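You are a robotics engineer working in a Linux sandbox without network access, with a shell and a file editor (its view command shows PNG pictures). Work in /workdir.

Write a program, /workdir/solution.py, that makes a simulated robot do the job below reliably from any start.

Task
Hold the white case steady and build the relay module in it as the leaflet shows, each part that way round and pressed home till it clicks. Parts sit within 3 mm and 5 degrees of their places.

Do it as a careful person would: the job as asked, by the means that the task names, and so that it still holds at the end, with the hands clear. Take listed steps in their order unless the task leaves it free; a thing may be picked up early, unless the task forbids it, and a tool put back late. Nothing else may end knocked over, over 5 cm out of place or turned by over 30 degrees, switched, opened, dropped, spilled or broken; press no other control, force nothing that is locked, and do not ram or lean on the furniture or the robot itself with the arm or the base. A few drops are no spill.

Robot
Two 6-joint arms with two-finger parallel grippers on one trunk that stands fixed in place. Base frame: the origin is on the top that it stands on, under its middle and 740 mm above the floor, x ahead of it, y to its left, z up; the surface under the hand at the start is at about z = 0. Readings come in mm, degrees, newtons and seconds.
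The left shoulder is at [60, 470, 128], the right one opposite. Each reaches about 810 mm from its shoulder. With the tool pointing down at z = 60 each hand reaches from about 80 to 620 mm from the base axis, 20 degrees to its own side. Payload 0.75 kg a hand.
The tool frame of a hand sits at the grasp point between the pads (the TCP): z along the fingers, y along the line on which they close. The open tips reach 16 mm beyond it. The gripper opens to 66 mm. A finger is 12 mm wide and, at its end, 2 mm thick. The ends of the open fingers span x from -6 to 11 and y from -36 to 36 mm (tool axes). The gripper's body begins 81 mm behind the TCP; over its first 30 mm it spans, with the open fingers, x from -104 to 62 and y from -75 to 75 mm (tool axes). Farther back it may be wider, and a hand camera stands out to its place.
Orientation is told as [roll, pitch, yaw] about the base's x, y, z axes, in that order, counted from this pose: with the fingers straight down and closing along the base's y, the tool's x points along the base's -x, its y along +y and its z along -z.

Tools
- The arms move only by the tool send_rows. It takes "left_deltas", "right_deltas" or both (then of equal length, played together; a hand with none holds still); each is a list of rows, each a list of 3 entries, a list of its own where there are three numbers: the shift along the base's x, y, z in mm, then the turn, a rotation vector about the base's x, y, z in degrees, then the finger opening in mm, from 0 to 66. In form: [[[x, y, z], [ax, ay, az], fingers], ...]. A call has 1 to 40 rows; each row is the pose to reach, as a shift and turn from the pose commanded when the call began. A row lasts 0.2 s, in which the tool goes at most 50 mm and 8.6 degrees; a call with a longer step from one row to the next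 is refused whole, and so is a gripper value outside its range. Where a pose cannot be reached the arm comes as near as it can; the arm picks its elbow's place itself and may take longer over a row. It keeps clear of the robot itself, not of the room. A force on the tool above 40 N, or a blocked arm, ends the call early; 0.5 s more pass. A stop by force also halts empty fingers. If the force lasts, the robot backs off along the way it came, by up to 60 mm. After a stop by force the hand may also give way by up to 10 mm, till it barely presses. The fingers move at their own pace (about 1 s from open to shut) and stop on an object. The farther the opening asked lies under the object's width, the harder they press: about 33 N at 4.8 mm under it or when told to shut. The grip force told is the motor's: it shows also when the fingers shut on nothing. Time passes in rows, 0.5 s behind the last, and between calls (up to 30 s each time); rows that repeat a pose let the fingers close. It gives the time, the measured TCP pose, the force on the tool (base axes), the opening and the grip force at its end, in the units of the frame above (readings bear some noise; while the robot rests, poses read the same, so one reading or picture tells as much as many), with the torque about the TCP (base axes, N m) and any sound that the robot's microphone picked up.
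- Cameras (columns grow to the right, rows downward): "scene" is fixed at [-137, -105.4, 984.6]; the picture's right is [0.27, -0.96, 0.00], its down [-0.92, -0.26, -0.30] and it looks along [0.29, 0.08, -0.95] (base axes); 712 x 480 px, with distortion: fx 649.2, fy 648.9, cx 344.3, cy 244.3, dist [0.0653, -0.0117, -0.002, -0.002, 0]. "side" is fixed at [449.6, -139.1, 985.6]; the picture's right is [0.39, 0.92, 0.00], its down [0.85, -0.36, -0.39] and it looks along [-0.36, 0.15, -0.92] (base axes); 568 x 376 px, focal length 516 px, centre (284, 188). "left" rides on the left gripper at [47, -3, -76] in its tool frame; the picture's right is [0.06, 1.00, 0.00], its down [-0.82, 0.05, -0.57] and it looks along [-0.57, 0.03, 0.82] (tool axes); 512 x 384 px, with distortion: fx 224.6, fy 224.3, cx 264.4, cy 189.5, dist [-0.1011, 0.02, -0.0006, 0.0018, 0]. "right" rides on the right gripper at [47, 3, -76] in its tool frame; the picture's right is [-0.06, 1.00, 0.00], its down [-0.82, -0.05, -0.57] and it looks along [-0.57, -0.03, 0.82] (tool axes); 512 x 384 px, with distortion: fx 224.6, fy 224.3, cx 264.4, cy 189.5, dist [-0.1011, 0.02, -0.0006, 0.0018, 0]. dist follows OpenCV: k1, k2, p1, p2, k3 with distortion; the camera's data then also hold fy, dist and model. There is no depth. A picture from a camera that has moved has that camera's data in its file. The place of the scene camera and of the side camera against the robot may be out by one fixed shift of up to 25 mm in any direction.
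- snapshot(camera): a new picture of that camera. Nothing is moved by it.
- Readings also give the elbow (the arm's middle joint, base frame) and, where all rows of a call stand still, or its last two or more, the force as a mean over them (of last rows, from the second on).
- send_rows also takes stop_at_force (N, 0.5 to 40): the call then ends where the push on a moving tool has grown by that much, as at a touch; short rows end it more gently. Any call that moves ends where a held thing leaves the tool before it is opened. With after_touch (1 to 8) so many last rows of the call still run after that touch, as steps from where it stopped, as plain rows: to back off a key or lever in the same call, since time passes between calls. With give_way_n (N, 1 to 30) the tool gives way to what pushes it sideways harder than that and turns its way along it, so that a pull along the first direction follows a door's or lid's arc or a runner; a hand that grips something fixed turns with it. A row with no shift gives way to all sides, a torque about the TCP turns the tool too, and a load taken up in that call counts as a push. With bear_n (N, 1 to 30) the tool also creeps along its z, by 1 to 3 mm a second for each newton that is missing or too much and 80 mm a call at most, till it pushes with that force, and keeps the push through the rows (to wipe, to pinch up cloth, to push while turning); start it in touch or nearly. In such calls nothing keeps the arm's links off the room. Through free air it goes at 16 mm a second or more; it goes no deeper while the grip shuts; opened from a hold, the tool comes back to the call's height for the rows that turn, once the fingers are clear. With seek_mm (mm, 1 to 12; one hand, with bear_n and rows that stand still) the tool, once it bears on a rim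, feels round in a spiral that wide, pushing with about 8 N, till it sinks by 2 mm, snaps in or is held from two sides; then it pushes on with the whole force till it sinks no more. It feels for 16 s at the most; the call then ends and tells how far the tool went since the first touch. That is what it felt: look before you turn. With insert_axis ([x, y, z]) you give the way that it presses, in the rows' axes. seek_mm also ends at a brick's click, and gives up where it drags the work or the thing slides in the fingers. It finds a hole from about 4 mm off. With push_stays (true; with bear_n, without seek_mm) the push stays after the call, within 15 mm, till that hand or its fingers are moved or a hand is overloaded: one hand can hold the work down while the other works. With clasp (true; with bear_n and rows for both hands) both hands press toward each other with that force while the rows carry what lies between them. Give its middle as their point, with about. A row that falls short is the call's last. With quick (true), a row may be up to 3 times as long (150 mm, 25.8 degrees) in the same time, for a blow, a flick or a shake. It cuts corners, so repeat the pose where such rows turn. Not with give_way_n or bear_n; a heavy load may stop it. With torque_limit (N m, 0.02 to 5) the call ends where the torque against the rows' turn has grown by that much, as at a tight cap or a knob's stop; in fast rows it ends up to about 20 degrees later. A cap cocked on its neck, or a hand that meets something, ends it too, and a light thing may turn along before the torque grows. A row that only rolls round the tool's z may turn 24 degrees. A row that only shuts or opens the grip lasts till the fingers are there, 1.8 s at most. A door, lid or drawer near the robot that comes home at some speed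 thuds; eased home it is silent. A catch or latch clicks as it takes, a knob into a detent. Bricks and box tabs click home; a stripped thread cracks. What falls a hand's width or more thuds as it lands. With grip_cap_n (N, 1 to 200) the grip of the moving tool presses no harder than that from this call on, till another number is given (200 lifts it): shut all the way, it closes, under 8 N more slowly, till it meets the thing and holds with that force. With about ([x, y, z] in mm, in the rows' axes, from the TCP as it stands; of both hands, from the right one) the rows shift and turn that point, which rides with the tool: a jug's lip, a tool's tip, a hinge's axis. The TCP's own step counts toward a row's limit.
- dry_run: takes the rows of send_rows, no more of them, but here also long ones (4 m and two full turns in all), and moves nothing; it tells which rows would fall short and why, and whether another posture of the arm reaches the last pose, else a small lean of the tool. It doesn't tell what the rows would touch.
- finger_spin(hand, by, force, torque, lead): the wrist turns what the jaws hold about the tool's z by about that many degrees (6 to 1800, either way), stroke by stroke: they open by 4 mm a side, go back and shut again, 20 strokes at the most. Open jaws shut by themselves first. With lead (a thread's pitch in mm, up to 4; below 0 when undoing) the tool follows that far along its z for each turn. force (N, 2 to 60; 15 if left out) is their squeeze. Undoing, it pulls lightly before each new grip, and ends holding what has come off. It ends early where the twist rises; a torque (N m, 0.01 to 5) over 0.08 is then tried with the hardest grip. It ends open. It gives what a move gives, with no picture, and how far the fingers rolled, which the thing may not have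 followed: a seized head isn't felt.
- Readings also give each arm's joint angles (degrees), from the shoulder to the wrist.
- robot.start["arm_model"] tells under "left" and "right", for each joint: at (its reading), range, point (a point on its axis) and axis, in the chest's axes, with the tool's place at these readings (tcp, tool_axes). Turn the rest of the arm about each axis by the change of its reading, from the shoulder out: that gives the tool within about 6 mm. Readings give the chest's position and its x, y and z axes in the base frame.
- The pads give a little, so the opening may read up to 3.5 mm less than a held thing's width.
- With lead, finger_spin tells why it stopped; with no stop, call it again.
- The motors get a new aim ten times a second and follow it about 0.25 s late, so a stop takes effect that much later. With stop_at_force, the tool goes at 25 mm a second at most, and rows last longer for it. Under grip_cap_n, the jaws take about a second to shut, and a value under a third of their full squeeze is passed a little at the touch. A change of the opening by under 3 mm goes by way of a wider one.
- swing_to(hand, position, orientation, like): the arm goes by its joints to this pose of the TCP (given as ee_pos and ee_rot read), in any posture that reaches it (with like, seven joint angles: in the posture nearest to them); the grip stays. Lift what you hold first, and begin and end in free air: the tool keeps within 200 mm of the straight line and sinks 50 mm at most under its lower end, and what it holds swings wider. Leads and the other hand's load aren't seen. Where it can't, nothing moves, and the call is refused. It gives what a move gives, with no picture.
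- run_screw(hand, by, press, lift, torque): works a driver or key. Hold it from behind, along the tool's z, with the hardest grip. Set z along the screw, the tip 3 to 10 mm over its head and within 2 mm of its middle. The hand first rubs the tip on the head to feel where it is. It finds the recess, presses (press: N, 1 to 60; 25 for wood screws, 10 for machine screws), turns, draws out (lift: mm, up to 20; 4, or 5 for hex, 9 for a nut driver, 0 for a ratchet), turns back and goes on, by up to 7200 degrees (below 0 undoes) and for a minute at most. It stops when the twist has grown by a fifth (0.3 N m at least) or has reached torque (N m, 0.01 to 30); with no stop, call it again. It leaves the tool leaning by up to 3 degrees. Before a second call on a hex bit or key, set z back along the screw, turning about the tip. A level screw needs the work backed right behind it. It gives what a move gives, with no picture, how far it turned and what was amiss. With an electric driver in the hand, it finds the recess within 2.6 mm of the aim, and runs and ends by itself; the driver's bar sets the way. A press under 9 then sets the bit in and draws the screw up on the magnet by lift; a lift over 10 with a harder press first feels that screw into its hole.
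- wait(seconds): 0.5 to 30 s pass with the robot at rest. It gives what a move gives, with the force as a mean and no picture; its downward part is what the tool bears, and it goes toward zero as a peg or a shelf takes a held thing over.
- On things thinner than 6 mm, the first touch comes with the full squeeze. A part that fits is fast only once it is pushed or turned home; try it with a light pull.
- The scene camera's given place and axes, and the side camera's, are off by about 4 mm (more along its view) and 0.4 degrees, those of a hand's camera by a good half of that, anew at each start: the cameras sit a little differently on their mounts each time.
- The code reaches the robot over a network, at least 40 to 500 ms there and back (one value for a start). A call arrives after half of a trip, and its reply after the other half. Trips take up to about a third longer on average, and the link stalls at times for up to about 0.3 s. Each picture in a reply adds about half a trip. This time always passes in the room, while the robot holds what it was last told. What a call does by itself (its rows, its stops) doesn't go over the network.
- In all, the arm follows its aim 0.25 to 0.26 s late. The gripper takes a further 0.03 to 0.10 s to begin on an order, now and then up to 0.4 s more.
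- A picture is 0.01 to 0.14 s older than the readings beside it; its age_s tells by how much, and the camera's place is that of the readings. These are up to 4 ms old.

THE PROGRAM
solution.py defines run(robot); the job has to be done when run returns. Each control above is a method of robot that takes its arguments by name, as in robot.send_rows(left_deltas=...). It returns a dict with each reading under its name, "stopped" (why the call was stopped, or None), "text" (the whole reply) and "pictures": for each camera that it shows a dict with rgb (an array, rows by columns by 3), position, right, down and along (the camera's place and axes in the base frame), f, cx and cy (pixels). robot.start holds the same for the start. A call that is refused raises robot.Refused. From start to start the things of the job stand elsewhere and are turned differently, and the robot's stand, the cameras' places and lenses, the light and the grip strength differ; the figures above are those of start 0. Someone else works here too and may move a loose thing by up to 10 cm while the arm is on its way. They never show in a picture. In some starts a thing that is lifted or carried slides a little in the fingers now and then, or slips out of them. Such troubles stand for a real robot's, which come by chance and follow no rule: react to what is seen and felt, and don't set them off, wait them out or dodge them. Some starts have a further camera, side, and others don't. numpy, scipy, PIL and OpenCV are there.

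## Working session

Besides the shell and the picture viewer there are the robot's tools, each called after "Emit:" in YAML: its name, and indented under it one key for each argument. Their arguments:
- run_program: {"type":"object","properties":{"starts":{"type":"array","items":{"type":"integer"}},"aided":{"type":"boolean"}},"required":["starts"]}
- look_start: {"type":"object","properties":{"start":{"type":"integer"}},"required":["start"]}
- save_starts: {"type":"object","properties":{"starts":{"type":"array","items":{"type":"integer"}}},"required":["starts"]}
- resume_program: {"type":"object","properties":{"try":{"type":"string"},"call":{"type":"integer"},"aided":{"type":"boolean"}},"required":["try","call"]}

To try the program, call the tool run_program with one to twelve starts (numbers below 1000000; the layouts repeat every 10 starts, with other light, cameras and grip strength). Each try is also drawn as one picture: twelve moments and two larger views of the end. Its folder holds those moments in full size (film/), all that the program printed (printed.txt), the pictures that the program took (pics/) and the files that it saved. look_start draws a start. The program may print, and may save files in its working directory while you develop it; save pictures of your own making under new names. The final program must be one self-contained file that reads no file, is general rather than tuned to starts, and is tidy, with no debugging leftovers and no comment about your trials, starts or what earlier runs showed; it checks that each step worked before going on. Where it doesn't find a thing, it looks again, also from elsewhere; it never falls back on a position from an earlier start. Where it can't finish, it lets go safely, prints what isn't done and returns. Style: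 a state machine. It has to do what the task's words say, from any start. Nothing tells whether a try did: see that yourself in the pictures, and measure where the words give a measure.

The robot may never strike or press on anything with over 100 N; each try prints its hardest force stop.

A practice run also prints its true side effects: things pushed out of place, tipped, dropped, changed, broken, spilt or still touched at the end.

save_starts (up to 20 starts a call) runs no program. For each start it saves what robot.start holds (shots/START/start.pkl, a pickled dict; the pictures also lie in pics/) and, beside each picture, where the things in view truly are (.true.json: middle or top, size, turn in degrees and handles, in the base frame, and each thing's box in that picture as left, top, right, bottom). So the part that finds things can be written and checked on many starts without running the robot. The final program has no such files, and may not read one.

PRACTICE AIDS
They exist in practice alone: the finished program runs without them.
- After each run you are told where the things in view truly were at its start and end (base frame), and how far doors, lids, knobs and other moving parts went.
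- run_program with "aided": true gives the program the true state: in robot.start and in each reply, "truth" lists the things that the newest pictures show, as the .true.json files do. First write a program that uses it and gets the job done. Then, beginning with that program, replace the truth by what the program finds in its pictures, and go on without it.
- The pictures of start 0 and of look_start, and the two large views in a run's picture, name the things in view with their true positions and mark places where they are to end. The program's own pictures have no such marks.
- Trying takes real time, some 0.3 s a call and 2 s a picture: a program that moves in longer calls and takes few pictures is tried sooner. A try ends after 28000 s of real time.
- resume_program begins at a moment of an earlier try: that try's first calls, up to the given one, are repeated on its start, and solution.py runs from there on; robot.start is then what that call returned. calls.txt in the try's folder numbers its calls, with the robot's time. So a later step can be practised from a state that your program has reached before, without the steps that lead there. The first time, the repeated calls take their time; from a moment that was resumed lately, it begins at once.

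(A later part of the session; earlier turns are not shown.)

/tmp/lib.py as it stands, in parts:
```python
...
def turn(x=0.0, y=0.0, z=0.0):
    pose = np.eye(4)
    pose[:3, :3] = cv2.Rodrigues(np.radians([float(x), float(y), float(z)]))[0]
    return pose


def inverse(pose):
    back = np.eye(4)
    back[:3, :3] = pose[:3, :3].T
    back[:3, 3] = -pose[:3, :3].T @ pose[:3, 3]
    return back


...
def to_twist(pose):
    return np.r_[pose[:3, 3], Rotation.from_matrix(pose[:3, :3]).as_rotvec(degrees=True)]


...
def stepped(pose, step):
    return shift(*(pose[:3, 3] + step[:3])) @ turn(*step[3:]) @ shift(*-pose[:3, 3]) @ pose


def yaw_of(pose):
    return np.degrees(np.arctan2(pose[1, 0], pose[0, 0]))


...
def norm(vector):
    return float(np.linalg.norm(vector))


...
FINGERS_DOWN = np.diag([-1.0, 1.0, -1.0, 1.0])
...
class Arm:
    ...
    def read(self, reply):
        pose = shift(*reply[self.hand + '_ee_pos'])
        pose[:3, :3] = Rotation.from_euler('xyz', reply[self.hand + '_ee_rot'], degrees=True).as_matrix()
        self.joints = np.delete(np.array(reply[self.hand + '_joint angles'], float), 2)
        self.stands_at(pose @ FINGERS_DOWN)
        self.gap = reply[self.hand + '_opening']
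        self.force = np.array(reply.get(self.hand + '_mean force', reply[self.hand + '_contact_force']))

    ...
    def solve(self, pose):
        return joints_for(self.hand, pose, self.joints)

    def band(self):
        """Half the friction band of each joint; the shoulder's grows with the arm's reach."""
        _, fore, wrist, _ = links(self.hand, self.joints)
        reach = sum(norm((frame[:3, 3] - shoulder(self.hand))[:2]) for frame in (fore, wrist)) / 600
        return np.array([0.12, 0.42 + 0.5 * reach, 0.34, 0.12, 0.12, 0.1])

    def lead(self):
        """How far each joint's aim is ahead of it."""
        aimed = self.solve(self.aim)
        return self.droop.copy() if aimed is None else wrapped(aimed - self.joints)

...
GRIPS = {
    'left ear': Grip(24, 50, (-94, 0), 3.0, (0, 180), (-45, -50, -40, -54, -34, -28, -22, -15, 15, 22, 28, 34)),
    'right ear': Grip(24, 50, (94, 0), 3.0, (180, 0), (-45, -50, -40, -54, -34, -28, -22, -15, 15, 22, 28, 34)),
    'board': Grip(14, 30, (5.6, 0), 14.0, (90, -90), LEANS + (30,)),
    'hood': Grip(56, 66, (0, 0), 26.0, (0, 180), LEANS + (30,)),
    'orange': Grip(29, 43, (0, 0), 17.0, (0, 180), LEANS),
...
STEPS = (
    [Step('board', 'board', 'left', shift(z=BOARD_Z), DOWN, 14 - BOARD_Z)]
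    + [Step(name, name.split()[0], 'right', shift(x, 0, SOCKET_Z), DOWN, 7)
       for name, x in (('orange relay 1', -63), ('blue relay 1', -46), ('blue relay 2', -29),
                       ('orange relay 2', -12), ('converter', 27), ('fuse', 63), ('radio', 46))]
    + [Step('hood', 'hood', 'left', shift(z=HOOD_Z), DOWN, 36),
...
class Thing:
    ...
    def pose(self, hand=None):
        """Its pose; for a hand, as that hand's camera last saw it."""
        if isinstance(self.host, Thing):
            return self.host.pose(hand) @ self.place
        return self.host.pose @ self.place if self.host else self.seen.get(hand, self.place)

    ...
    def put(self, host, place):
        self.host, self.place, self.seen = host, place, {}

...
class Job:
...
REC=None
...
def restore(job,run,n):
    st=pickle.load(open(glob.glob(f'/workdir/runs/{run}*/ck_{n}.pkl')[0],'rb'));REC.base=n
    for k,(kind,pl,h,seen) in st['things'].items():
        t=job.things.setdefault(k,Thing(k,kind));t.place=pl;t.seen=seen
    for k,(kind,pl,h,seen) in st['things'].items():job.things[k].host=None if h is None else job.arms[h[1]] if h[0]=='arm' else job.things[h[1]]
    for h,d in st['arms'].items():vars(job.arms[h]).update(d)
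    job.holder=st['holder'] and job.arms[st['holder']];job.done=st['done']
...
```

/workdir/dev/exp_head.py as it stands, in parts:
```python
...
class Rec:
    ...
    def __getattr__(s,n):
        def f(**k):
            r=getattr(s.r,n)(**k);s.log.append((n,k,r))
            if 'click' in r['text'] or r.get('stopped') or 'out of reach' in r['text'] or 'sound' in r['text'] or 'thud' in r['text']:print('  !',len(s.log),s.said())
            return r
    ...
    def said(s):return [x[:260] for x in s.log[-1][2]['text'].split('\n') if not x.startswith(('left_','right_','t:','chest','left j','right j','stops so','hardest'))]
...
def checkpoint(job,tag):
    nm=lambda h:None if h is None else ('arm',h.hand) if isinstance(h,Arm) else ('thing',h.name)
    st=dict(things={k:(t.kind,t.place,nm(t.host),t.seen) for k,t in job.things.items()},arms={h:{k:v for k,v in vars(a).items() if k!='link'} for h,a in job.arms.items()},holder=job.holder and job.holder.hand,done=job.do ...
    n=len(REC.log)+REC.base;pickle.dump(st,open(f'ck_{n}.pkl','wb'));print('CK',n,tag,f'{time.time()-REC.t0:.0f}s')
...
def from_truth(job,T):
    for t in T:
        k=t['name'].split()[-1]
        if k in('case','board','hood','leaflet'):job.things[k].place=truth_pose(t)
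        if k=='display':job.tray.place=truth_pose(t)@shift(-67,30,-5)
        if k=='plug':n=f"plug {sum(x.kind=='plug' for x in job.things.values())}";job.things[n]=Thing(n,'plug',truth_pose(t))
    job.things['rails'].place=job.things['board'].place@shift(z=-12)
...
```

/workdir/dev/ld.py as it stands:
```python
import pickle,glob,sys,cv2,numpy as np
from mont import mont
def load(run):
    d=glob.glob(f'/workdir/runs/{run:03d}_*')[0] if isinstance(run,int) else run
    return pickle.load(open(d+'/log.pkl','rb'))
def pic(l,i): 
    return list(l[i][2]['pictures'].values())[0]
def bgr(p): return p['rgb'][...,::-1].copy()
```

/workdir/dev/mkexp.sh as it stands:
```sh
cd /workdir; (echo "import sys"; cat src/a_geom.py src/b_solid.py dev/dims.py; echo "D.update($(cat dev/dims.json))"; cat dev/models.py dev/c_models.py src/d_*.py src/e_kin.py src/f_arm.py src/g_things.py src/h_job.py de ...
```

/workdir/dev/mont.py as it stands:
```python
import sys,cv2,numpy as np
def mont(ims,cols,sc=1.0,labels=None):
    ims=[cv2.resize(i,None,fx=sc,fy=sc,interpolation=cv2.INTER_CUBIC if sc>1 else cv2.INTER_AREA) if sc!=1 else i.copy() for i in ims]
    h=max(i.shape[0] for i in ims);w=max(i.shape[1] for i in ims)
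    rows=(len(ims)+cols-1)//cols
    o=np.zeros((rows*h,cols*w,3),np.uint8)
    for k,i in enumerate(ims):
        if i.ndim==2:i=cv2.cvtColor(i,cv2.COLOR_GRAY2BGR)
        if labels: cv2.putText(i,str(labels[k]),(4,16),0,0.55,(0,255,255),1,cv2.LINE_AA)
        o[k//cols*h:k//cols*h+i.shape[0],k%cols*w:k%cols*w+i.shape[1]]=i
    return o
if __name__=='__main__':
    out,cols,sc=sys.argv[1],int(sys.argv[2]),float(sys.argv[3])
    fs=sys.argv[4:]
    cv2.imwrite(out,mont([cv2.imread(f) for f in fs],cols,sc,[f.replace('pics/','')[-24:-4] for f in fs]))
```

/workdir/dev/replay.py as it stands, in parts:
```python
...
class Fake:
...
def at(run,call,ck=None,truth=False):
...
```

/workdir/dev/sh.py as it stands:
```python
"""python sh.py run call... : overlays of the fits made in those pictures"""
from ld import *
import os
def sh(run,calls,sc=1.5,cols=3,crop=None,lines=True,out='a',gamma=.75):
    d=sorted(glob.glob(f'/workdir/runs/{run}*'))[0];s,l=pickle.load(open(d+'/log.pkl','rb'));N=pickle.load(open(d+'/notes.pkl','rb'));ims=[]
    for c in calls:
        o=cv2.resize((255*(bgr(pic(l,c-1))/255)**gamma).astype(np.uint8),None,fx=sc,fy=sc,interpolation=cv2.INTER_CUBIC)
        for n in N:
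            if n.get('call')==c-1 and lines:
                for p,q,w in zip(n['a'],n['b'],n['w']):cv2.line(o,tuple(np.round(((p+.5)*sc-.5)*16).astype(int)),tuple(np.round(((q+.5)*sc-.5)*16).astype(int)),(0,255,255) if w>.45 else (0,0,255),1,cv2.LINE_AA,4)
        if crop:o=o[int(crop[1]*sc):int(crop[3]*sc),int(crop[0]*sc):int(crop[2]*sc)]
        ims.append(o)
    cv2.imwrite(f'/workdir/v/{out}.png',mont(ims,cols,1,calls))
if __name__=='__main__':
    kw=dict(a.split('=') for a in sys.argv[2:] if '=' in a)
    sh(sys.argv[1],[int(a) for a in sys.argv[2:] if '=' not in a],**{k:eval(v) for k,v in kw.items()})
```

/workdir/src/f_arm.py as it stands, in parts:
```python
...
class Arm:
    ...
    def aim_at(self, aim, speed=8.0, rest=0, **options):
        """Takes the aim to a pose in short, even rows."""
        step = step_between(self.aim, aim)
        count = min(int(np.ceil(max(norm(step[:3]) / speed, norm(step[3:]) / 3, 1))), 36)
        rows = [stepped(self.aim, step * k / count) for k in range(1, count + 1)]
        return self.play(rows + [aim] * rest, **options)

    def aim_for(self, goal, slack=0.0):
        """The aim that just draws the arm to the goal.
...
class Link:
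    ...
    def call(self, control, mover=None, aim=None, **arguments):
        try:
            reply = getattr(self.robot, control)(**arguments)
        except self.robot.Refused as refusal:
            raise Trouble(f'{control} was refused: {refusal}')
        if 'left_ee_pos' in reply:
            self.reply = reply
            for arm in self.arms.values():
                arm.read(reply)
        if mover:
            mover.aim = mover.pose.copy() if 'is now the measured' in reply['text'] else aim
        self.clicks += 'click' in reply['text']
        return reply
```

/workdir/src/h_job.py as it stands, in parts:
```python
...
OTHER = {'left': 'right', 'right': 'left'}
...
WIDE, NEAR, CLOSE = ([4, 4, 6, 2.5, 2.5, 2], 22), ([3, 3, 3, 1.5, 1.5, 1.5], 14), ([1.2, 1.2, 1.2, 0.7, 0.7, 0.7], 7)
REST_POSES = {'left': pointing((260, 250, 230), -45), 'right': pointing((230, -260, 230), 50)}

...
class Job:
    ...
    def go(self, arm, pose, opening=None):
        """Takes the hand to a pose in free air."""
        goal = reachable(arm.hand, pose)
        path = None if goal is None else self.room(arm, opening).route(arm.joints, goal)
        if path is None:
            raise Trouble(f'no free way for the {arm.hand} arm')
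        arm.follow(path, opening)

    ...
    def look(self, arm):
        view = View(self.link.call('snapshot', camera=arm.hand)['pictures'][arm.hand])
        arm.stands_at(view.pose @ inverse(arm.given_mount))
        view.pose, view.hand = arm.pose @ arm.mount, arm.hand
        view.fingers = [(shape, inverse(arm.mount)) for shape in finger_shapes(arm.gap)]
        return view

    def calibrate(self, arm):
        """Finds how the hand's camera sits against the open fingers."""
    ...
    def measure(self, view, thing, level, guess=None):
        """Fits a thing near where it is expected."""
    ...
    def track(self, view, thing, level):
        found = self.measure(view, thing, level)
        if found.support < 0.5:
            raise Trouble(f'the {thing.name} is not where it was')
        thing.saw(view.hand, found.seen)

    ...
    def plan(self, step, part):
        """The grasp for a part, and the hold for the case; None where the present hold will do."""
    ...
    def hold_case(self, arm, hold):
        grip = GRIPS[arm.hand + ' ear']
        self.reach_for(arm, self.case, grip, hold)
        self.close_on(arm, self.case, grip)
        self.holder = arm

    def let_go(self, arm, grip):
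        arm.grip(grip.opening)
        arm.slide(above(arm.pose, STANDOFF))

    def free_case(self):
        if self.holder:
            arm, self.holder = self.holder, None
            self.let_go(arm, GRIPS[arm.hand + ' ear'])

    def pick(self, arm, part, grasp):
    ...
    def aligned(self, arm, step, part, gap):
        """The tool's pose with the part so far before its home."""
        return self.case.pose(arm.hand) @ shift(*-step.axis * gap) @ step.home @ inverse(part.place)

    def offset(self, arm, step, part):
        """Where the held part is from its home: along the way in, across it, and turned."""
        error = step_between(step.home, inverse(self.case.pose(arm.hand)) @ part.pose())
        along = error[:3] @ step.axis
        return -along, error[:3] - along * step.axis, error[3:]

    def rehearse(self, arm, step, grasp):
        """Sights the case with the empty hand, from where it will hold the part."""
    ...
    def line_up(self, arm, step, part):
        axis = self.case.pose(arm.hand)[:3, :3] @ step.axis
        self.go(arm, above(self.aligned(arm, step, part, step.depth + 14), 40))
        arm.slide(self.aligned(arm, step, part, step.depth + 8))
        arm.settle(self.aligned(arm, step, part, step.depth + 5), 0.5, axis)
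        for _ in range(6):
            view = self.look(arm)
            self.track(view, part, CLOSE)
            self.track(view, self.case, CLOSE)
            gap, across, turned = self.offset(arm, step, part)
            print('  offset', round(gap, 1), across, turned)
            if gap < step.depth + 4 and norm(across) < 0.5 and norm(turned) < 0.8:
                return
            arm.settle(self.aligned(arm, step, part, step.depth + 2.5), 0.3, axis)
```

Emit:
resume_program:
  try: "015_start16"
  call: 4
  aided: true

```text
start 16: the program ran to its end; ended at 96 s after 73 calls; force stops 0; side effects: rm case is still touched; rm board is still touched; picture: runs/016_start16/film.png
truly, at the start (base frame, mm): white module case middle [187.0, 30.0, 7.0], turned -67.0 degrees; green relay board middle [-15.0, 231.0, 28.0], turned -110.0 degrees; orange relay middle [266.0, -163.0, 21.0], turned -88.0 degrees; blue relay middle [269.0, -259.0, 21.0], turned -88.0 degrees; blue relay middle [267.0, -211.0, 21.0], turned -88.0 degrees; orange relay middle [270.0, -307.0, 21.0], turned -88.0 degrees; silver converter module middle [207.0, -205.0, 20.0], turned -88.0 degrees; red radio module middle [206.0, -161.0, 22.0], turned -88.0 degrees; yellow fuse middle [208.0, -243.0, 19.0], turned -88.0 degrees; grey module hood middle [196.0, 259.0, 24.0], turned -121.0 degrees; black display middle [210.0, -303.0, 15.0], turned -88.0 degrees; green terminal plug middle [89.0, -126.0, 7.0], turned -95.0 degrees; green terminal plug middle [42.0, -226.0, 7.0], turned -57.0 degrees; green terminal plug middle [7.0, -300.0, 7.0], turned 81.0 degrees; green terminal plug middle [-43.0, -245.0, 7.0], turned 82.0 degrees; leaflet middle [445.0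, -12.0, 133.0], turned -97.0 degrees
truly, at the end (base frame, mm): white module case middle [188.0, 30.0, 7.0], turned -67.0 degrees; green relay board middle [188.0, 30.0, 24.0], turned -67.0 degrees; orange relay middle [266.0, -163.0, 21.0], turned -88.0 degrees; blue relay middle [269.0, -259.0, 21.0], turned -88.0 degrees; blue relay middle [267.0, -211.0, 21.0], turned -88.0 degrees; orange relay middle [270.0, -307.0, 21.0], turned -88.0 degrees; silver converter module middle [207.0, -205.0, 20.0], turned -88.0 degrees; red radio module middle [206.0, -161.0, 22.0], turned -88.0 degrees; yellow fuse middle [208.0, -243.0, 19.0], turned -88.0 degrees; grey module hood middle [196.0, 259.0, 24.0], turned -121.0 degrees; black display middle [210.0, -303.0, 15.0], turned -88.0 degrees; green terminal plug middle [89.0, -126.0, 7.0], turned -95.0 degrees; green terminal plug middle [42.0, -226.0, 7.0], turned -57.0 degrees; green terminal plug middle [7.0, -300.0, 7.0], turned 81.0 degrees; green terminal plug middle [-43.0, -245.0, 7.0], turned 82.0 degrees; parts holder middle [240.0, -236.0, 6.0], turned -88.0 degrees
.54  0.28 -0.12]
   see 42 board sup 0.81 n 448 [-0.   0.1 -0.  -0.   0.  -0. ] tilt 4.9 z 15.1
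   see 42 case sup 0.71 n 112 [ 0.4 -0.1  0.3 -2.3  0.2  0.3] tilt 6.2 z -2.2
  offset 9.4 [-0.17 -0.56  0.  ] [ 2.18 -0.38 -0.92]
   see 48 board sup 0.81 n 447 [ 0. -0. -0. -0.  0.  0.] tilt 6.3 z 13.6
   see 48 case sup 0.65 n 132 [-0.9  0.6  0.1 -0.4 -0.5 -0.1] tilt 6.8 z -2.2
  offset 7.9 [0.68 0.04 0.  ] [0.22 0.54 0.06]
   see 54 board sup 0.80 n 448 [-0.   0.  -0.  -0.   0.   0.1] tilt 6.6 z 13.8
   see 54 case sup 0.64 n 130 [ 0.3 -0.3 -0.  -0.   0.1  0.1] tilt 6.8 z -2.1
  offset 8.1 [-0.99 -0.16  0.  ] [-0.11  0.36 -0.19]
   see 57 board sup 0.81 n 448 [ 0.  -0.   0.  -0.1  0.  -0. ] tilt 6.9 z 14.4
   see 57 case sup 0.69 n 130 [ 0.3  0.1  0.4 -0.2 -0.  -0.1] tilt 6.9 z -1.7
  offset 8.3 [-0.07  0.11  0.  ] [-0.06  0.08 -0.05]
lined (np.float64(8.273539287218593), array([-0.07,  0.11,  0.  ]), array([-0.06,  0.08, -0.05]))
CK 61 lined 65s
  push want 6.3 gap 7.6 [ 0.3 -0.1  0. ] [-0.1  0.1  0.1] F [-0.5  2.3  2.6] op 13.4
  push want 4.3 gap 5.0 [-0.1 -0.2  0. ] [-0.2  0.  -0.3] F [-0.8 -6.1  5.2] op 13.4
  push want 2.3 gap 3.0 [0.2 0.1 0. ] [-0.1  0.3 -0.1] F [-2.4  4.1  4.7] op 13.4
  push want 0.3 gap 2.4 [ 0.3 -0.   0. ] [-0.1  0.1 -0.1] F [-1.9  1.7  8.5] op 13.4
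  push want -1.7 gap 2.1 [ 0.3 -0.2  0. ] [ 0.   0.1 -0. ] F [-3.3 12.4  9.6] op 13.4
  push want -3.7 gap 0.2 [-0.  -0.7  0. ] [ 0.1 -0.1 -0.2] F [-3.5 -4.  12.5] op 13.4
  push want -5.7 gap 0.2 [-0.  -0.7  0. ] [ 0.2 -0.1 -0.2] F [-4.  -5.9 18.7] op 13.4
  push want -7.7 gap 0.1 [ 0.1 -0.8  0. ] [ 0.2 -0.2 -0.3] F [-4.2 -4.8 20.4] op 13.4
  push want -9.7 gap 0.1 [ 0.1 -0.7  0. ] [ 0.2 -0.2 -0.3] F [-3.2 -1.3 21. ] op 13.4
  push want -11.7 gap 0.0 [ 0.2 -0.7  0. ] [ 0.2 -0.2 -0.3] F [-3.8  3.  20.8] op 13.4
  push want -13.7 gap 0.0 [ 0.2 -0.7  0. ] [ 0.2 -0.2 -0.3] F [-4.6  9.2 21.8] op 13.4
  push want -15.7 gap 0.0 [ 0.4 -0.7  0. ] [ 0.2 -0.2 -0.3] F [-4.9  8.4 24.5] op 13.4
  push want -17.7 gap 0.0 [ 0.5 -0.7  0. ] [ 0.2 -0.3 -0.2] F [-5.6  8.3 27.9] op 13.4
  push want -19.7 gap -0.0 [ 0.6 -0.7  0. ] [ 0.2 -0.3 -0.3] F [-6.2  8.7 30.8] op 13.4
  push want -21.7 gap -0.1 [ 0.6 -0.8  0. ] [ 0.4 -0.4 -0.2] F [-6.1  6.2 33.8] op 13.4
   see 73 case sup 0.65 n 198 [-0.2  0.3  0.   3.3  0.1 -0.2] tilt 4.5 z -1.8
   see 73 board sup 0.78 n 385 [-0.1  0.2  0.3  3.   0.8  0.2] tilt 4.3 z 6.6
after (np.float64(0.40692055293856555), array([0.26, 0.18, 0.  ]), array([0.01, 0.3 , 0.18]))
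```

```bash
cd /workdir/dev; head -50 ../runs/016*/printed.txt; python - <<'EOF'
from ld import *
s,l=load(16)
print([i+1 for i,x in enumerate(l) if x[0]=='snapshot'])
print(l[63][2]['text'])
EOF
```

```text
plan board 18.0 y90p-30 y0p28
   see 3 case sup 0.92 n 294 [-3.4  0.6  0.2 -1.4  0.6 -1.3] tilt 1.5 z 0.2
      rate 0.75 at [186.  29.] -68
   see 3 case sup 0.15 n 315 [-1.4 -0.8  0.4 -0.3 -1.3 -2.2] tilt 1.3 z 0.4
      rate 0.11 at [202.  27.] -105
   see 5 case sup 0.81 n 242 [-1.1  0.6  0.  -0.4 -0.4  0.1] tilt 1.8 z 0.2
CK 13 held 9s
   see 11 case sup 0.86 n 339 [-5.7  2.7 -2.  -1.8 -3.4 -2.7] tilt 3.8 z -2.0
      rate 0.76 at [174.   9.] -67
   see 11 case sup 0.23 n 289 [-4.5 -0.6 -1.4  1.6 -0.2  0.1] tilt 1.6 z -1.4
      rate 0.16 at [179. -12.] 95
   see 13 case sup 0.81 n 422 [-3.3  0.7 -0.2 -0.5 -0.4 -0.2] tilt 4.4 z -2.4
   see 15 case sup 0.78 n 431 [-0.8  0.1  0.3 -0.1  0.1  0.2] tilt 4.3 z -2.1
CK 19 rehearsed 17s
   see 17 board sup 0.86 n 439 [-0.8  0.2 -1.5 -2.5 -3.4 -1.3] tilt 4.2 z 10.5
      rate 0.73 at [-43. 218.] -109
   see 17 board sup 0.46 n 413 [ 2.4  0.5 -1.2  2.5 -2.  -0.9] tilt 3.2 z 10.8
      rate 0.35 at [-44. 215.] 76
   see 19 board sup 0.80 n 663 [-3.5  0.7 -1.5 -0.3  0.2  0.3] tilt 4.2 z 8.8
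   see 25 board sup 0.78 n 447 [-1.5  0.9  0.1 -0.  -0.2 -0.4] tilt 4.4 z 8.8
   see 28 board sup 0.80 n 448 [-0.  -0.1 -0.  -0.1 -0.   0. ] tilt 4.4 z 62.5
CK 32 picked 35s
   see 36 board sup 0.81 n 453 [ 0.  -0.1  0.   0.   0.1 -0.1] tilt 4.1 z 16.9
   see 36 case sup 0.70 n 138 [-0.6  0.6 -0.3 -0.4 -0.  -0.3] tilt 4.6 z -2.5
  offset 11.3 [ 0.94 -0.67  0.  ] [ 0.54  0.28 -0.12]
   see 42 board sup 0.81 n 448 [-0.   0.1 -0.  -0.   0.  -0. ] tilt 4.9 z 15.1
   see 42 case sup 0.71 n 112 [ 0.4 -0.1  0.3 -2.3  0.2  0.3] tilt 6.2 z -2.2
  offset 9.4 [-0.17 -0.56  0.  ] [ 2.18 -0.38 -0.92]
   see 48 board sup 0.81 n 447 [ 0. -0. -0. -0.  0.  0.] tilt 6.3 z 13.6
   see 48 case sup 0.65 n 132 [-0.9  0.6  0.1 -0.4 -0.5 -0.1] tilt 6.8 z -2.2
  offset 7.9 [0.68 0.04 0.  ] [0.22 0.54 0.06]
   see 54 board sup 0.80 n 448 [-0.   0.  -0.  -0.   0.   0.1] tilt 6.6 z 13.8
   see 54 case sup 0.64 n 130 [ 0.3 -0.3 -0.  -0.   0.1  0.1] tilt 6.8 z -2.1
  offset 8.1 [-0.99 -0.16  0.  ] [-0.11  0.36 -0.19]
   see 57 board sup 0.81 n 448 [ 0.  -0.   0.  -0.1  0.  -0. ] tilt 6.9 z 14.4
   see 57 case sup 0.69 n 130 [ 0.3  0.1  0.4 -0.2 -0.  -0.1] tilt 6.9 z -1.7
  offset 8.3 [-0.07  0.11  0.  ] [-0.06  0.08 -0.05]
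lined (np.float64(8.273539287218593), array([-0.07,  0.11,  0.  ]), array([-0.06,  0.08, -0.05]))
CK 61 lined 65s
  push want 6.3 gap 7.6 [ 0.3 -0.1  0. ] [-0.1  0.1  0.1] F [-0.5  2.3  2.6] op 13.4
  push want 4.3 gap 5.0 [-0.1 -0.2  0. ] [-0.2  0.  -0.3] F [-0.8 -6.1  5.2] op 13.4
  push want 2.3 gap 3.0 [0.2 0.1 0. ] [-0.1  0.3 -0.1] F [-2.4  4.1  4.7] op 13.4
  push want 0.3 gap 2.4 [ 0.3 -0.   0. ] [-0.1  0.1 -0.1] F [-1.9  1.7  8.5] op 13.4
  push want -1.7 gap 2.1 [ 0.3 -0.2  0. ] [ 0.   0.1 -0. ] F [-3.3 12.4  9.6] op 13.4
  push want -3.7 gap 0.2 [-0.  -0.7  0. ] [ 0.1 -0.1 -0.2] F [-3.5 -4.  12.5] op 13.4
  push want -5.7 gap 0.2 [-0.  -0.7  0. ] [ 0.2 -0.1 -0.2] F [-4.  -5.9 18.7] op 13.4
  push want -7.7 gap 0.1 [ 0.1 -0.8  0. ] [ 0.2 -0.2 -0.3] F [-4.2 -4.8 20.4] op 13.4
  push want -9.7 gap 0.1 [ 0.1 -0.7  0. ] [ 0.2 -0.2 -0.3] F [-3.2 -1.3 21. ] op 13.4
  push want -11.7 gap 0.0 [ 0.2 -0.7  0. ] [ 0.2 -0.2 -0.3] F [-3.8  3.  20.8] op 13.4
  push want -13.7 gap 0.0 [ 0.2 -0.7  0. ] [ 0.2 -0.2 -0.3] F [-4.6  9.2 21.8] op 13.4
[3, 5, 11, 13, 15, 17, 19, 25, 28, 36, 42, 48, 54, 57, 73]
t: 86.0
left_ee_pos: [174.4, 10.8, 38.0]
left_ee_rot: [-4.1, -24.8, 24.9]
left_contact_force: [-4.1, -2.1, 17.0]
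left_mean force: [-3.69, -1.98, 16.61]
left_wrist_torque: [0.56, 0.11, 0.18]
left_opening: 13.4
left_finger_force: 29.5
left_joint angles: [86.1, 32.6, 0.0, 83.0, -26.0, 71.5, 120.0]
left_elbow: [74.1, 259.0, 348.8]
right_ee_pos: [226.2, -63.7, 16.9]
right_ee_rot: [-2.4, 27.9, -69.2]
right_contact_force: [1.3, 0.1, 5.3]
right_mean force: [0.12, 0.36, 4.94]
right_wrist_torque: [0.18, -0.22, -0.08]
right_opening: 23.6
right_finger_force: 28.6
right_joint angles: [57.2, 19.6, 0.0, 111.5, 38.6, 40.2, 97.7]
right_elbow: [144.9, -338.0, 391.1]
left joints allow a turn about the tool's z of: [180.0, -50.0]
chest position: [0.2, 0.2, 128.1]
chest axes: [[1.0, 0.0, 0.0001], [0.0, 1.0, 0.0], [-0.0001, 0.0, 1.0]]
```

```bash
cd /workdir/dev; python - <<'EOF'
from ld import *
s,l=load(16)
ks=set()
for n,k,r in l:
    ks|=set(r)
    for x in r['text'].split('\n'):
        if not x.startswith(('left_','right_','t:','chest','left j','right j')):print(x[:200]) if n!='snapshot' else None
print(ks)
print([ (t['name'],t) for t in l[-1][2]['truth'] if 'board' in t['name']])
EOF
python sh.py 016 5 15 36 57 73 sc=1.25 cols=3
```

```text
heard: snap
{'t', 'taken', 'right_contact_force', 'text', 'right_mean force', 'chest axes', 'left_elbow', 'right_opening', 'stopped', 'right_elbow', 'left_wrist_torque', 'right_wrist_torque', "right joints allow a turn about the tool's z of", 'truth', 'heard', 'left_contact_force', 'right_joint angles', 'left_ee_pos', 'pictures', 'left_opening', 'left_joint angles', 'right_ee_rot', 'left_finger_force', "left joints allow a turn about the tool's z of", 'right_ee_pos', 'left_mean force', 'chest position', 'right_finger_force', 'left_ee_rot'}
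[('green relay board', {'name': 'green relay board', 'centre': [188.0, 30.0, 24.0], 'size': [153.0, 85.0, 32.0], 'yaw': -67.0, 'tilt': 0, 'foot_top_z': [8.0, 40.0]})]
```

```bash
cd /workdir/dev; python - <<'EOF'
from ld import *
s,l=load(16)
for i,(n,k,r) in enumerate(l):
    if 'heard' in r:print(i+1,n,repr(r['heard']),r['t'])
print(l[-1][2]['text'],l[-1][2].get('taken'))
EOF
```

```text
63 send_rows 'snap' 84.8
taken 
```

View /workdir/v/a.png

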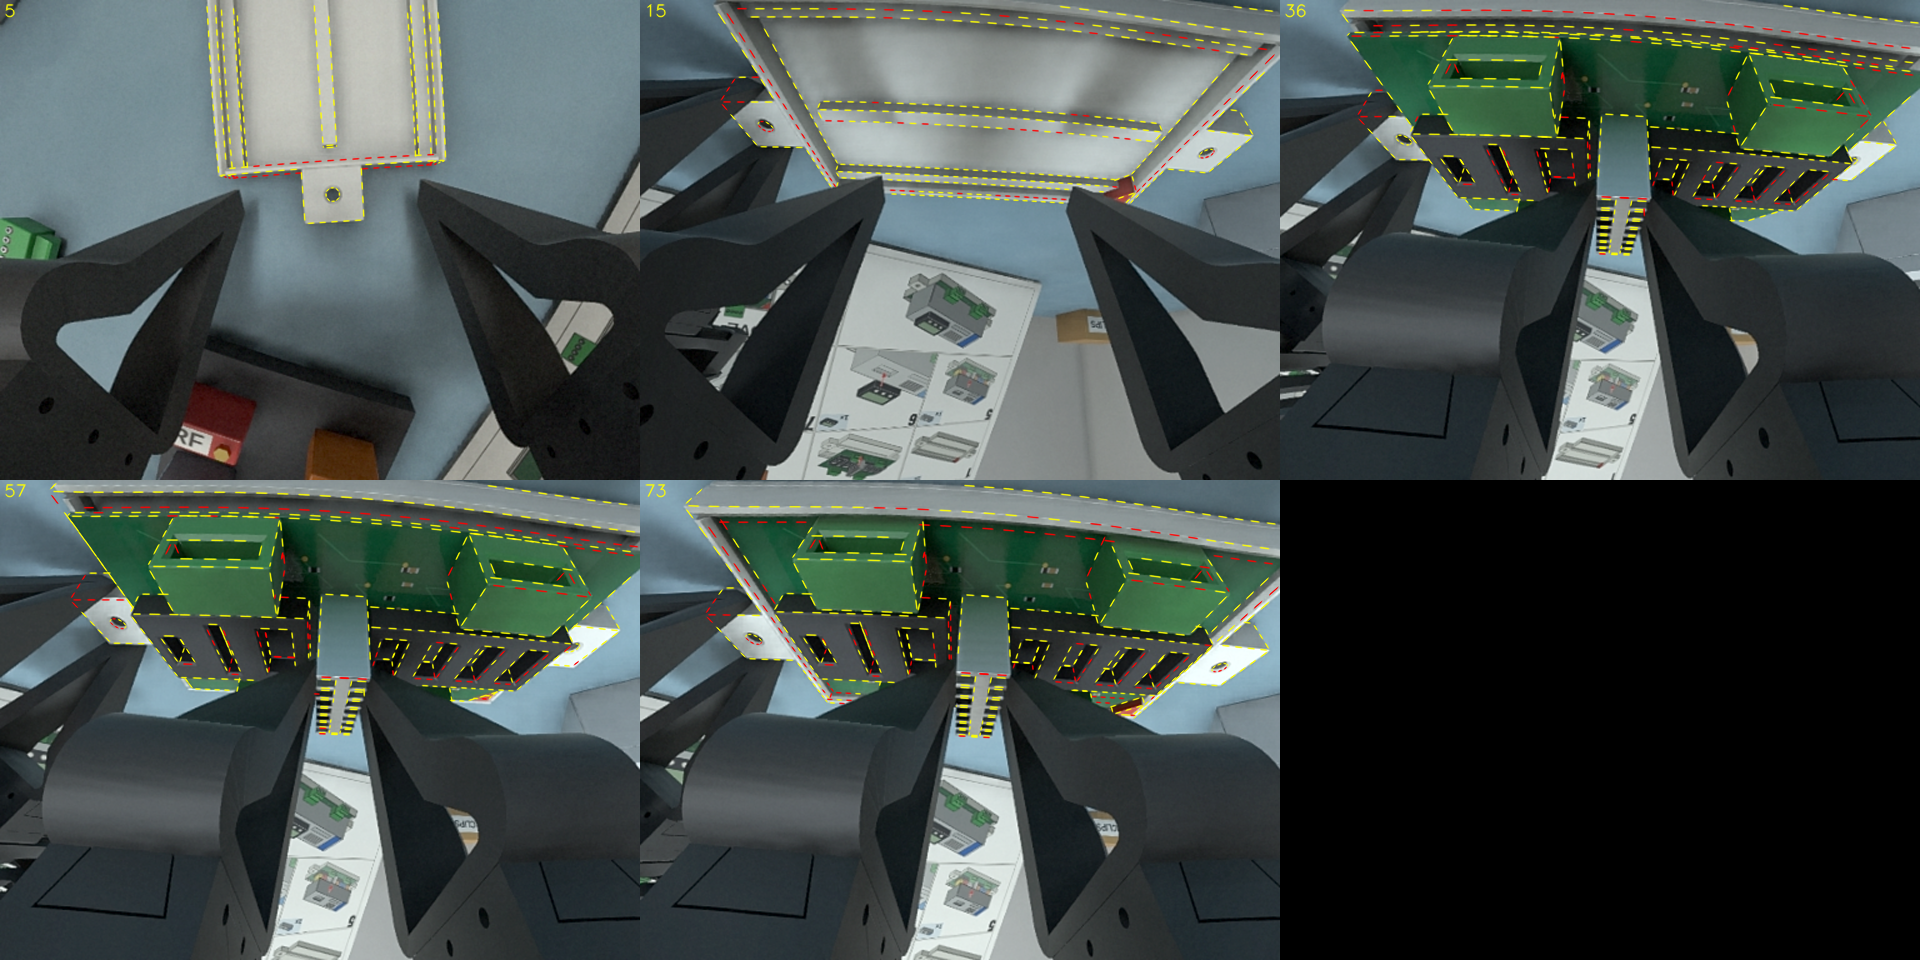

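```bash
cd /workdir/dev
cat > t.py <<'EOF'
exec(open('replay.py').read())
s,l=pickle.load(open(glob.glob('/workdir/runs/016*')[0]+'/log.pkl','rb'));REC=r=Fake(s);job=Job(r);restore(job,'016',32);a=job.arms['left']
for i in range(28,58):
    n,k,rep=l[i]
    if n!='send_rows':print(i+1,n);continue
    q0=a.joints.copy();p0=a.pose.copy();a.read(rep);row=k['left_deltas'][-1];aim=stepped(a.aim,np.r_[row[0],row[1]])
    da=a.solve(aim)-a.solve(a.aim);a.aim=aim
    print(i+1,len(k['left_deltas']),'daim',da,'moved',a.joints-q0,'lead',a.lead(),'tcp',(a.pose-p0)[:3,3].round(1))
print(a.band())
EOF
python t.py
```

```text
29 29 daim [-44.26  35.57 -50.53   0.84  13.37  -8.72] moved [-44.68  34.56 -49.32   0.5   12.    -8.81] lead [-0.68  1.17 -1.35  0.98 -0.59 -0.65] tcp [ 221.9 -205.2   -0.8]
30 6 daim [ 0.53  3.68  2.8  -0.44 -5.    3.56] moved [ 0.31  3.42  2.36 -0.47 -5.06  3.29] lead [-0.46  1.43 -0.91  1.   -0.54 -0.38] tcp [ -2.6  -3.3 -40.7]
31 1 daim [ 0.07  0.58 -0.79  0.    0.    0.  ] moved [-0.01  0.63 -0.13  0.05 -0.1  -0.06] lead [-0.37  1.37 -1.57  0.95 -0.44 -0.31] tcp [-0.1 -0.1 -4.7]
32 2 daim [ 0.06 -2.12  0.74  0.    0.    0.  ] moved [ 0.17  0.02 -0.07 -0.12  0.05  0.06] lead [-0.49 -0.76 -0.75  1.07 -0.49 -0.37] tcp [-1.  -0.6  0.4]
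33 1 daim [-0.19  0.01  0.15 -0.    0.    0.  ] moved [-0.   -0.04  0.05  0.11 -0.02  0.07] lead [-0.68 -0.71 -0.66  0.96 -0.46 -0.44] tcp [-0.3  0.2 -0.1]
34 1 daim [-0.1   0.17  0.09 -0.    0.    0.  ] moved [-0.03 -0.02 -0.01  0.08 -0.05 -0.05] lead [-0.75 -0.53 -0.56  0.88 -0.42 -0.39] tcp [ 0.  -0.1  0. ]
35 1 daim [-0.1  -0.15  0.11  0.    0.   -0.  ] moved [-0.1  -0.07  0.11 -0.02 -0.07 -0.06] lead [-0.76 -0.6  -0.56  0.9  -0.34 -0.33] tcp [0.8 0.4 0.1]
36 snapshot
37 1 daim [-0.12 -0.36  0.87 -0.   -1.18  0.  ] moved [-0.14  0.1   0.43 -0.01 -0.4   0.04] lead [-0.74 -1.07 -0.13  0.91 -1.12 -0.37] tcp [ 0.9  1.3 -3. ]
38 1 daim [ 0.19 -0.31  0.43  0.   -0.58  0.  ] moved [-0.   -0.1   0.64 -0.06 -0.88  0.01] lead [-0.55 -1.28 -0.34  0.97 -0.82 -0.38] tcp [-0.2  0.2 -2.5]
39 1 daim [ 0.04 -0.35 -0.04 -0.    0.    0.  ] moved [-0.   -0.1   0.11 -0.   -0.01  0.  ] lead [-0.5  -1.53 -0.5   0.97 -0.8  -0.38] tcp [0.  0.4 0.3]
40 1 daim [ 0.02 -0.26 -0.59 -0.    0.    0.  ] moved [-0.02 -0.48 -0.09  0.06 -0.09 -0.09] lead [-0.46 -1.32 -1.    0.91 -0.71 -0.29] tcp [ 0.  -1.4  4.1]
41 3 daim [-0.03  2.17  0.74  0.    0.    0.  ] moved [-0.   -0.07  0.24  0.07 -0.2   0.06] lead [-0.48  0.91 -0.5   0.84 -0.51 -0.35] tcp [-0.3  0.5 -0.7]
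42 snapshot
43 3 daim [-1.28 -2.22 -0.74  2.5  -0.68 -1.34] moved [-0.98  0.05 -0.14  2.09 -0.33 -1.02] lead [-0.79 -1.36 -1.1   1.26 -0.85 -0.68] tcp [ 1.5  1.1 -2.9]
44 1 daim [-0.02 -0.21 -0.12 -0.    0.    0.  ] moved [-0.06 -0.13 -0.08  0.06 -0.16 -0.05] lead [-0.75 -1.44 -1.15  1.2  -0.69 -0.62] tcp [ 0.3 -1.   1.2]
45 1 daim [ 0.14 -0.17  0.74  0.    0.    0.  ] moved [ 0.01 -0.08 -0.1   0.08  0.07  0.01] lead [-0.62 -1.53 -0.3   1.12 -0.76 -0.63] tcp [-0.3 -0.4  1. ]
46 1 daim [-0.2   0.34  0.09 -0.    0.    0.  ] moved [-0.16 -0.05  0.06  0.11 -0.03 -0.17] lead [-0.66 -1.13 -0.27  1.   -0.73 -0.47] tcp [0.9 0.5 0. ]
47 1 daim [ 0.2   0.31 -0.01  0.    0.    0.  ] moved [-0.02 -0.08  0.29  0.04 -0.29 -0.03] lead [-0.44 -0.75 -0.57  0.96 -0.44 -0.44] tcp [-0.1  0.5 -0.9]
48 snapshot
49 1 daim [-0.25 -1.39  0.81 -0.   -0.72  0.  ] moved [ 0.01 -0.81  0.53 -0.02 -0.24  0.  ] lead [-0.7  -1.34 -0.29  0.98 -0.92 -0.44] tcp [-0.2  0.8  4.1]
50 3 daim [ 0.12  2.41 -0.75 -0.   -0.    0.  ] moved [-0.07 -0.01  0.01  0.14 -0.35  0.09] lead [-0.51  1.08 -1.05  0.84 -0.56 -0.54] tcp [ 0.1 -1.  -0.3]
51 1 daim [-0.05  0.26  0.84  0.    0.    0.  ] moved [ 0.01  0.16  0.05 -0.07  0.13  0.02] lead [-0.58  1.18 -0.26  0.91 -0.69 -0.55] tcp [ 0.1  0.9 -1.4]
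52 1 daim [ 0.13  0.16 -0.12  0.   -0.    0.  ] moved [ 0.04  0.08  0.17  0.06 -0.1  -0.25] lead [-0.48  1.26 -0.55  0.85 -0.59 -0.31] tcp [-0.6  0.6 -1.5]
53 2 daim [-0.27 -0.64 -0.47 -0.    0.    0.  ] moved [-0.01  0.07 -0.09  0.05  0.1  -0.04] lead [-0.74  0.55 -0.93  0.8  -0.69 -0.27] tcp [ 0.   0.  -0.2]
54 snapshot
55 1 daim [-0.03 -0.05 -0.18  0.    0.   -0.  ] moved [-0.07 -0.06  0.04 -0.   -0.19  0.03] lead [-0.69  0.57 -1.15  0.8  -0.5  -0.3 ] tcp [ 0.5 -0.4  0.2]
56 1 daim [ 0.23 -0.07 -0.07  0.    0.    0.  ] moved [ 0.01  0.02 -0.03 -0.03 -0.03  0.11] lead [-0.47  0.47 -1.19  0.83 -0.47 -0.41] tcp [ 0.  -0.3  0. ]
57 snapshot
58 4 daim [ 0.01  1.12 -0.21 -0.    0.    0.  ] moved [-0.01  0.19 -0.24  0.02  0.09  0.05] lead [-0.45  1.41 -1.15  0.81 -0.56 -0.46] tcp [ 0.1 -0.7 -0.4]
[0.12 1.   0.34 0.12 0.12 0.1 ]
```

```bash
cd /workdir; python - <<'EOF'
p='src/f_arm.py';s=open(p).read()
s=s.replace("self.clicks += 'click' in reply['text']","self.clicks += any(sound in str(reply.get('heard')) for sound in ('snap', 'click'))");open(p,'w').write(s)
p='dev/exp_head.py';s=open(p).read()
s=s.replace("if 'click' in r['text'] or r.get('stopped') or 'out of reach' in r['text'] or 'sound' in r['text'] or 'thud' in r['text']:","if s.said() not in([],['taken']):");open(p,'w').write(s)
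p='src/h_job.py';s=open(p).read()
s=s.replace("REST_POSES =","STEADY = ([1.5, 1.5, 1.5, 0.2, 0.2, 0.5], 9)\nREST_POSES =").replace("self.track(view, self.case, CLOSE)\n            gap","self.track(view, self.case, STEADY)\n            gap")
s=s.replace("norm(across) < 0.5 and norm(turned) < 0.8","norm(across) < 0.7 and norm(turned) < 1.0")
open(p,'w').write(s)
EOF
cat > dev/e3.py <<'EOF'
def press_log(job,arm,step,part,n=16,inc=2.,off=np.eye(4),limit=28):
    hand=arm.hand;axis=job.case.pose(hand)[:3,:3]@step.axis;c0=job.link.clicks;f0=arm.force.copy()
    gap=job.offset(arm,step,part)[0];out=[]
    for k in range(n+int(step.depth/2)):
        gap-=inc
        arm.aim_at(arm.aim_for(job.case.pose(hand)@off@inverse(job.case.pose(hand))@job.aligned(arm,step,part,gap),0.5),free=False,rest=2)
        g,ac,tu=job.offset(arm,step,part)
        out.append(f'{g:.1f}({norm(ac):.1f}){-(arm.force-f0)@axis:.0f}N'+'*'*(job.link.clicks>c0))
        if job.link.clicks>c0 or REC.log[-1][2]['stopped'] or -(arm.force-f0)@axis>limit:break
    print('  push',' '.join(out))
    v=job.look(arm);job.track(v,job.case,STEADY);job.track(v,part,NEAR);print('after',*job.offset(arm,step,part))
    return job.link.clicks>c0
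def get_ready(job,step,part):
    score,grasp,hold=job.plan(step,part);print('plan',step.name,score,desc(grasp),desc(hold))
    arm,other=job.arms[step.hand],job.arms[OTHER[step.hand]]
    if hold is not None:
        job.free_case();job.go(arm,REST_POSES[arm.hand]);job.hold_case(other,hold);checkpoint(job,'held')
    if step.kind in('board','hood','plug'):job.rehearse(arm,step,grasp);checkpoint(job,'rehearsed')
    job.pick(arm,part,grasp);checkpoint(job,'picked')
    job.line_up(arm,step,part);checkpoint(job,'lined')
    return arm
def finish(job,arm,step,part):
    arm.aim_at(arm.aim_for(arm.pose),free=False)
    part.put(job.case,step.home);job.let_go(arm,GRIPS[part.kind]);job.done.append(step.name)
    v=job.look(arm);job.track(v,job.case,NEAR);f=job.measure(v,part,CLOSE);checkpoint(job,'done '+step.name)
def begin(r):
    job=Job(r);from_truth(job,r.start['truth'])
    for a in job.arms.values():
        job.go(a,REST_POSES[a.hand]);print(job.calibrate(a),to_twist(inverse(a.given_mount)@a.mount))
    checkpoint(job,'rest');return job
def part_for(job,step):
    if step.name in job.things:return job.things[step.name]
    return max([t for t in job.things.values() if t.kind=='plug' and t.host is None],key=lambda t:job.plan(step,t)[0])
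def steps(job,n=99):
    for step in [s for s in STEPS if s.name not in job.done][:n]:
        part=part_for(job,step);arm=get_ready(job,step,part)
        if not press_log(job,arm,step,part):return
        finish(job,arm,step,part)
def main(r):steps(begin(r))
def desc(G):
    return f"y{yaw_of(G@FINGERS_DOWN):.0f}p{np.degrees(np.arcsin(G[:3,2]@(turn(z=yaw_of(G@FINGERS_DOWN))[:3,0])))*-1:.0f}" if G is not None else '-'
EOF
cat > dev/e4.py <<'EOF'
def main(r):
    job=Job(r);restore(job,'016',61);step=STEPS[0];part=job.things['board'];arm=job.arms['left']
    press_log(job,arm,step,part);finish(job,arm,step,part);steps(job)
EOF
sh dev/mkexp.sh dev/e3.py dev/e4.py
```

```text
(no output)
```

Emit:
resume_program:
  try: "016_start16"
  call: 61
  aided: true

```text
start 16: the program ran to its end; ended at 129 s after 32 calls; force stops 0; side effects: rm case is still touched; picture: runs/017_start16/film.png
truly, at the start (base frame, mm): white module case middle [187.0, 30.0, 7.0], turned -67.0 degrees; green relay board middle [-15.0, 231.0, 28.0], turned -110.0 degrees; orange relay middle [266.0, -163.0, 21.0], turned -88.0 degrees; blue relay middle [269.0, -259.0, 21.0], turned -88.0 degrees; blue relay middle [267.0, -211.0, 21.0], turned -88.0 degrees; orange relay middle [270.0, -307.0, 21.0], turned -88.0 degrees; silver converter module middle [207.0, -205.0, 20.0], turned -88.0 degrees; red radio module middle [206.0, -161.0, 22.0], turned -88.0 degrees; yellow fuse middle [208.0, -243.0, 19.0], turned -88.0 degrees; grey module hood middle [196.0, 259.0, 24.0], turned -121.0 degrees; black display middle [210.0, -303.0, 15.0], turned -88.0 degrees; green terminal plug middle [89.0, -126.0, 7.0], turned -95.0 degrees; green terminal plug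 middle [42.0, -226.0, 7.0], turned -57.0 degrees; green terminal plug middle [7.0, -300.0, 7.0], turned 81.0 degrees; green terminal plug middle [-43.0, -245.0, 7.0], turned 82.0 degrees; leaflet middle [445.0, -12.0, 133.0], turned -97.0 degrees
truly, at the end (base frame, mm): white module case middle [187.0, 30.0, 7.0], turned -66.0 degrees; green relay board middle [187.0, 30.0, 24.0], turned -66.0 degrees; orange relay middle [266.0, -163.0, 21.0], turned -88.0 degrees; blue relay middle [269.0, -259.0, 21.0], turned -88.0 degrees; blue relay middle [267.0, -211.0, 21.0], turned -88.0 degrees; orange relay middle [270.0, -307.0, 21.0], turned -88.0 degrees; silver converter module middle [207.0, -205.0, 20.0], turned -88.0 degrees; red radio module middle [206.0, -161.0, 22.0], turned -88.0 degrees; yellow fuse middle [208.0, -243.0, 19.0], turned -88.0 degrees; grey module hood middle [195.0, 260.0, 24.0], turned -122.0 degrees; black display middle [210.0, -303.0, 15.0], turned -88.0 degrees; green terminal plug middle [89.0, -126.0, 7.0], turned -95.0 degrees; green terminal plug middle [42.0, -226.0, 7.0], turned -57.0 degrees; green terminal plug middle [7.0, -300.0, 7.0], turned 81.0 degrees; green terminal plug middle [-43.0, -245.0, 7.0], turned 82.0 degrees; parts holder middle [240.0, -236.0, 6.0], turned -88.0 degrees
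  ! 7 ['heard: snap']
  push 7.8(0.5)3N 4.8(0.4)3N 3.3(0.2)3N 2.7(0.5)7N 2.6(0.5)11N 1.2(0.4)12N -0.1(1.0)14N*
   see 8 case sup 0.55 n 189 [ 0.1 -0.3 -0.2  0.1  0.2  0.2] tilt 6.7 z -1.9
   see 8 board sup 0.79 n 381 [-0.   0.2  0.2  3.3  0.5 -0.1] tilt 4.3 z 6.6
after 0.5892073175668742 [-0.58  0.31  0.  ] [ 3.28  0.14 -0.17]
   see 12 case sup 0.82 n 790 [ 3.6 -0.2  0.6  3.4  0.1 -0.2] tilt 4.2 z -1.1
   see 12 board sup 0.84 n 638 [ 0.  -0.1  0.3  0.1 -0.1 -0. ] tilt 4.2 z 7.2
CK 73 done board 16s
plan orange relay 1 18.0 y180p-30 y180p22
   see 18 case sup 0.81 n 399 [-1.9 -0.5 11.7 -2.2 -2.8  3.2] tilt 3.5 z 11.8
      rate 0.58 at [177.  15.] -66
   see 18 case sup 0.27 n 297 [ 2.7  1.5  4.4 -1.4 -4.5 -2.3] tilt 4.7 z 4.4
      rate 0.16 at [189.   3.] 119
   see 20 case sup 0.77 n 297 [-1.6  1.5  1.6  0.3 -2.   0.1] tilt 5.1 z 13.2
CK 91 held 36s
   see 32 tray sup 0.33 n 210 [ 2.9 -0.5 -1.4  0.4  1.1  0.5] tilt 1.2 z -1.4
      rate 0.23 at [ 217. -240.] -103
   see 32 tray sup 0.42 n 239 [ 1.2 -9.6  1.3 -3.6 -2.1 -4.7] tilt 4.2 z 1.4
      rate 0.30 at [ 244. -231.] -81
Traceback (most recent call last):
  File "solution.py", line 1413, in get_ready
    job.pick(arm,part,grasp);checkpoint(job,'picked')
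    ~~~~~~~~^^^^^^^^^^^^^^^^
  File "solution.py", line 1300, in pick
    self.reach_for(arm, part, grip, grasp)
    ~~~~~~~~~~~~~~^^^^^^^^^^^^^^^^^^^^^^^^
  File "solution.py", line 1269, in reach_for
    self.spot(self.look(arm), root)
    ~~~~~~~~~^^^^^^^^^^^^^^^^^^^^^^
  File "solution.py", line 1209, in spot
    raise Trouble(f'the {thing.name} is not where it was')
<run_path>.Trouble: the tray is not where it was
```

```bash
cd /workdir/dev; python sh.py 017 12 18 20 32 sc=1.5 cols=2; ls ../runs/017*/film
```

```text
00_0s.png
01_14s.png
02_25s.png
03_36s.png
04_48s.png
05_61s.png
06_72s.png
07_82s.png
08_93s.png
09_103s.png
10_118s.png
11_129s.png
```

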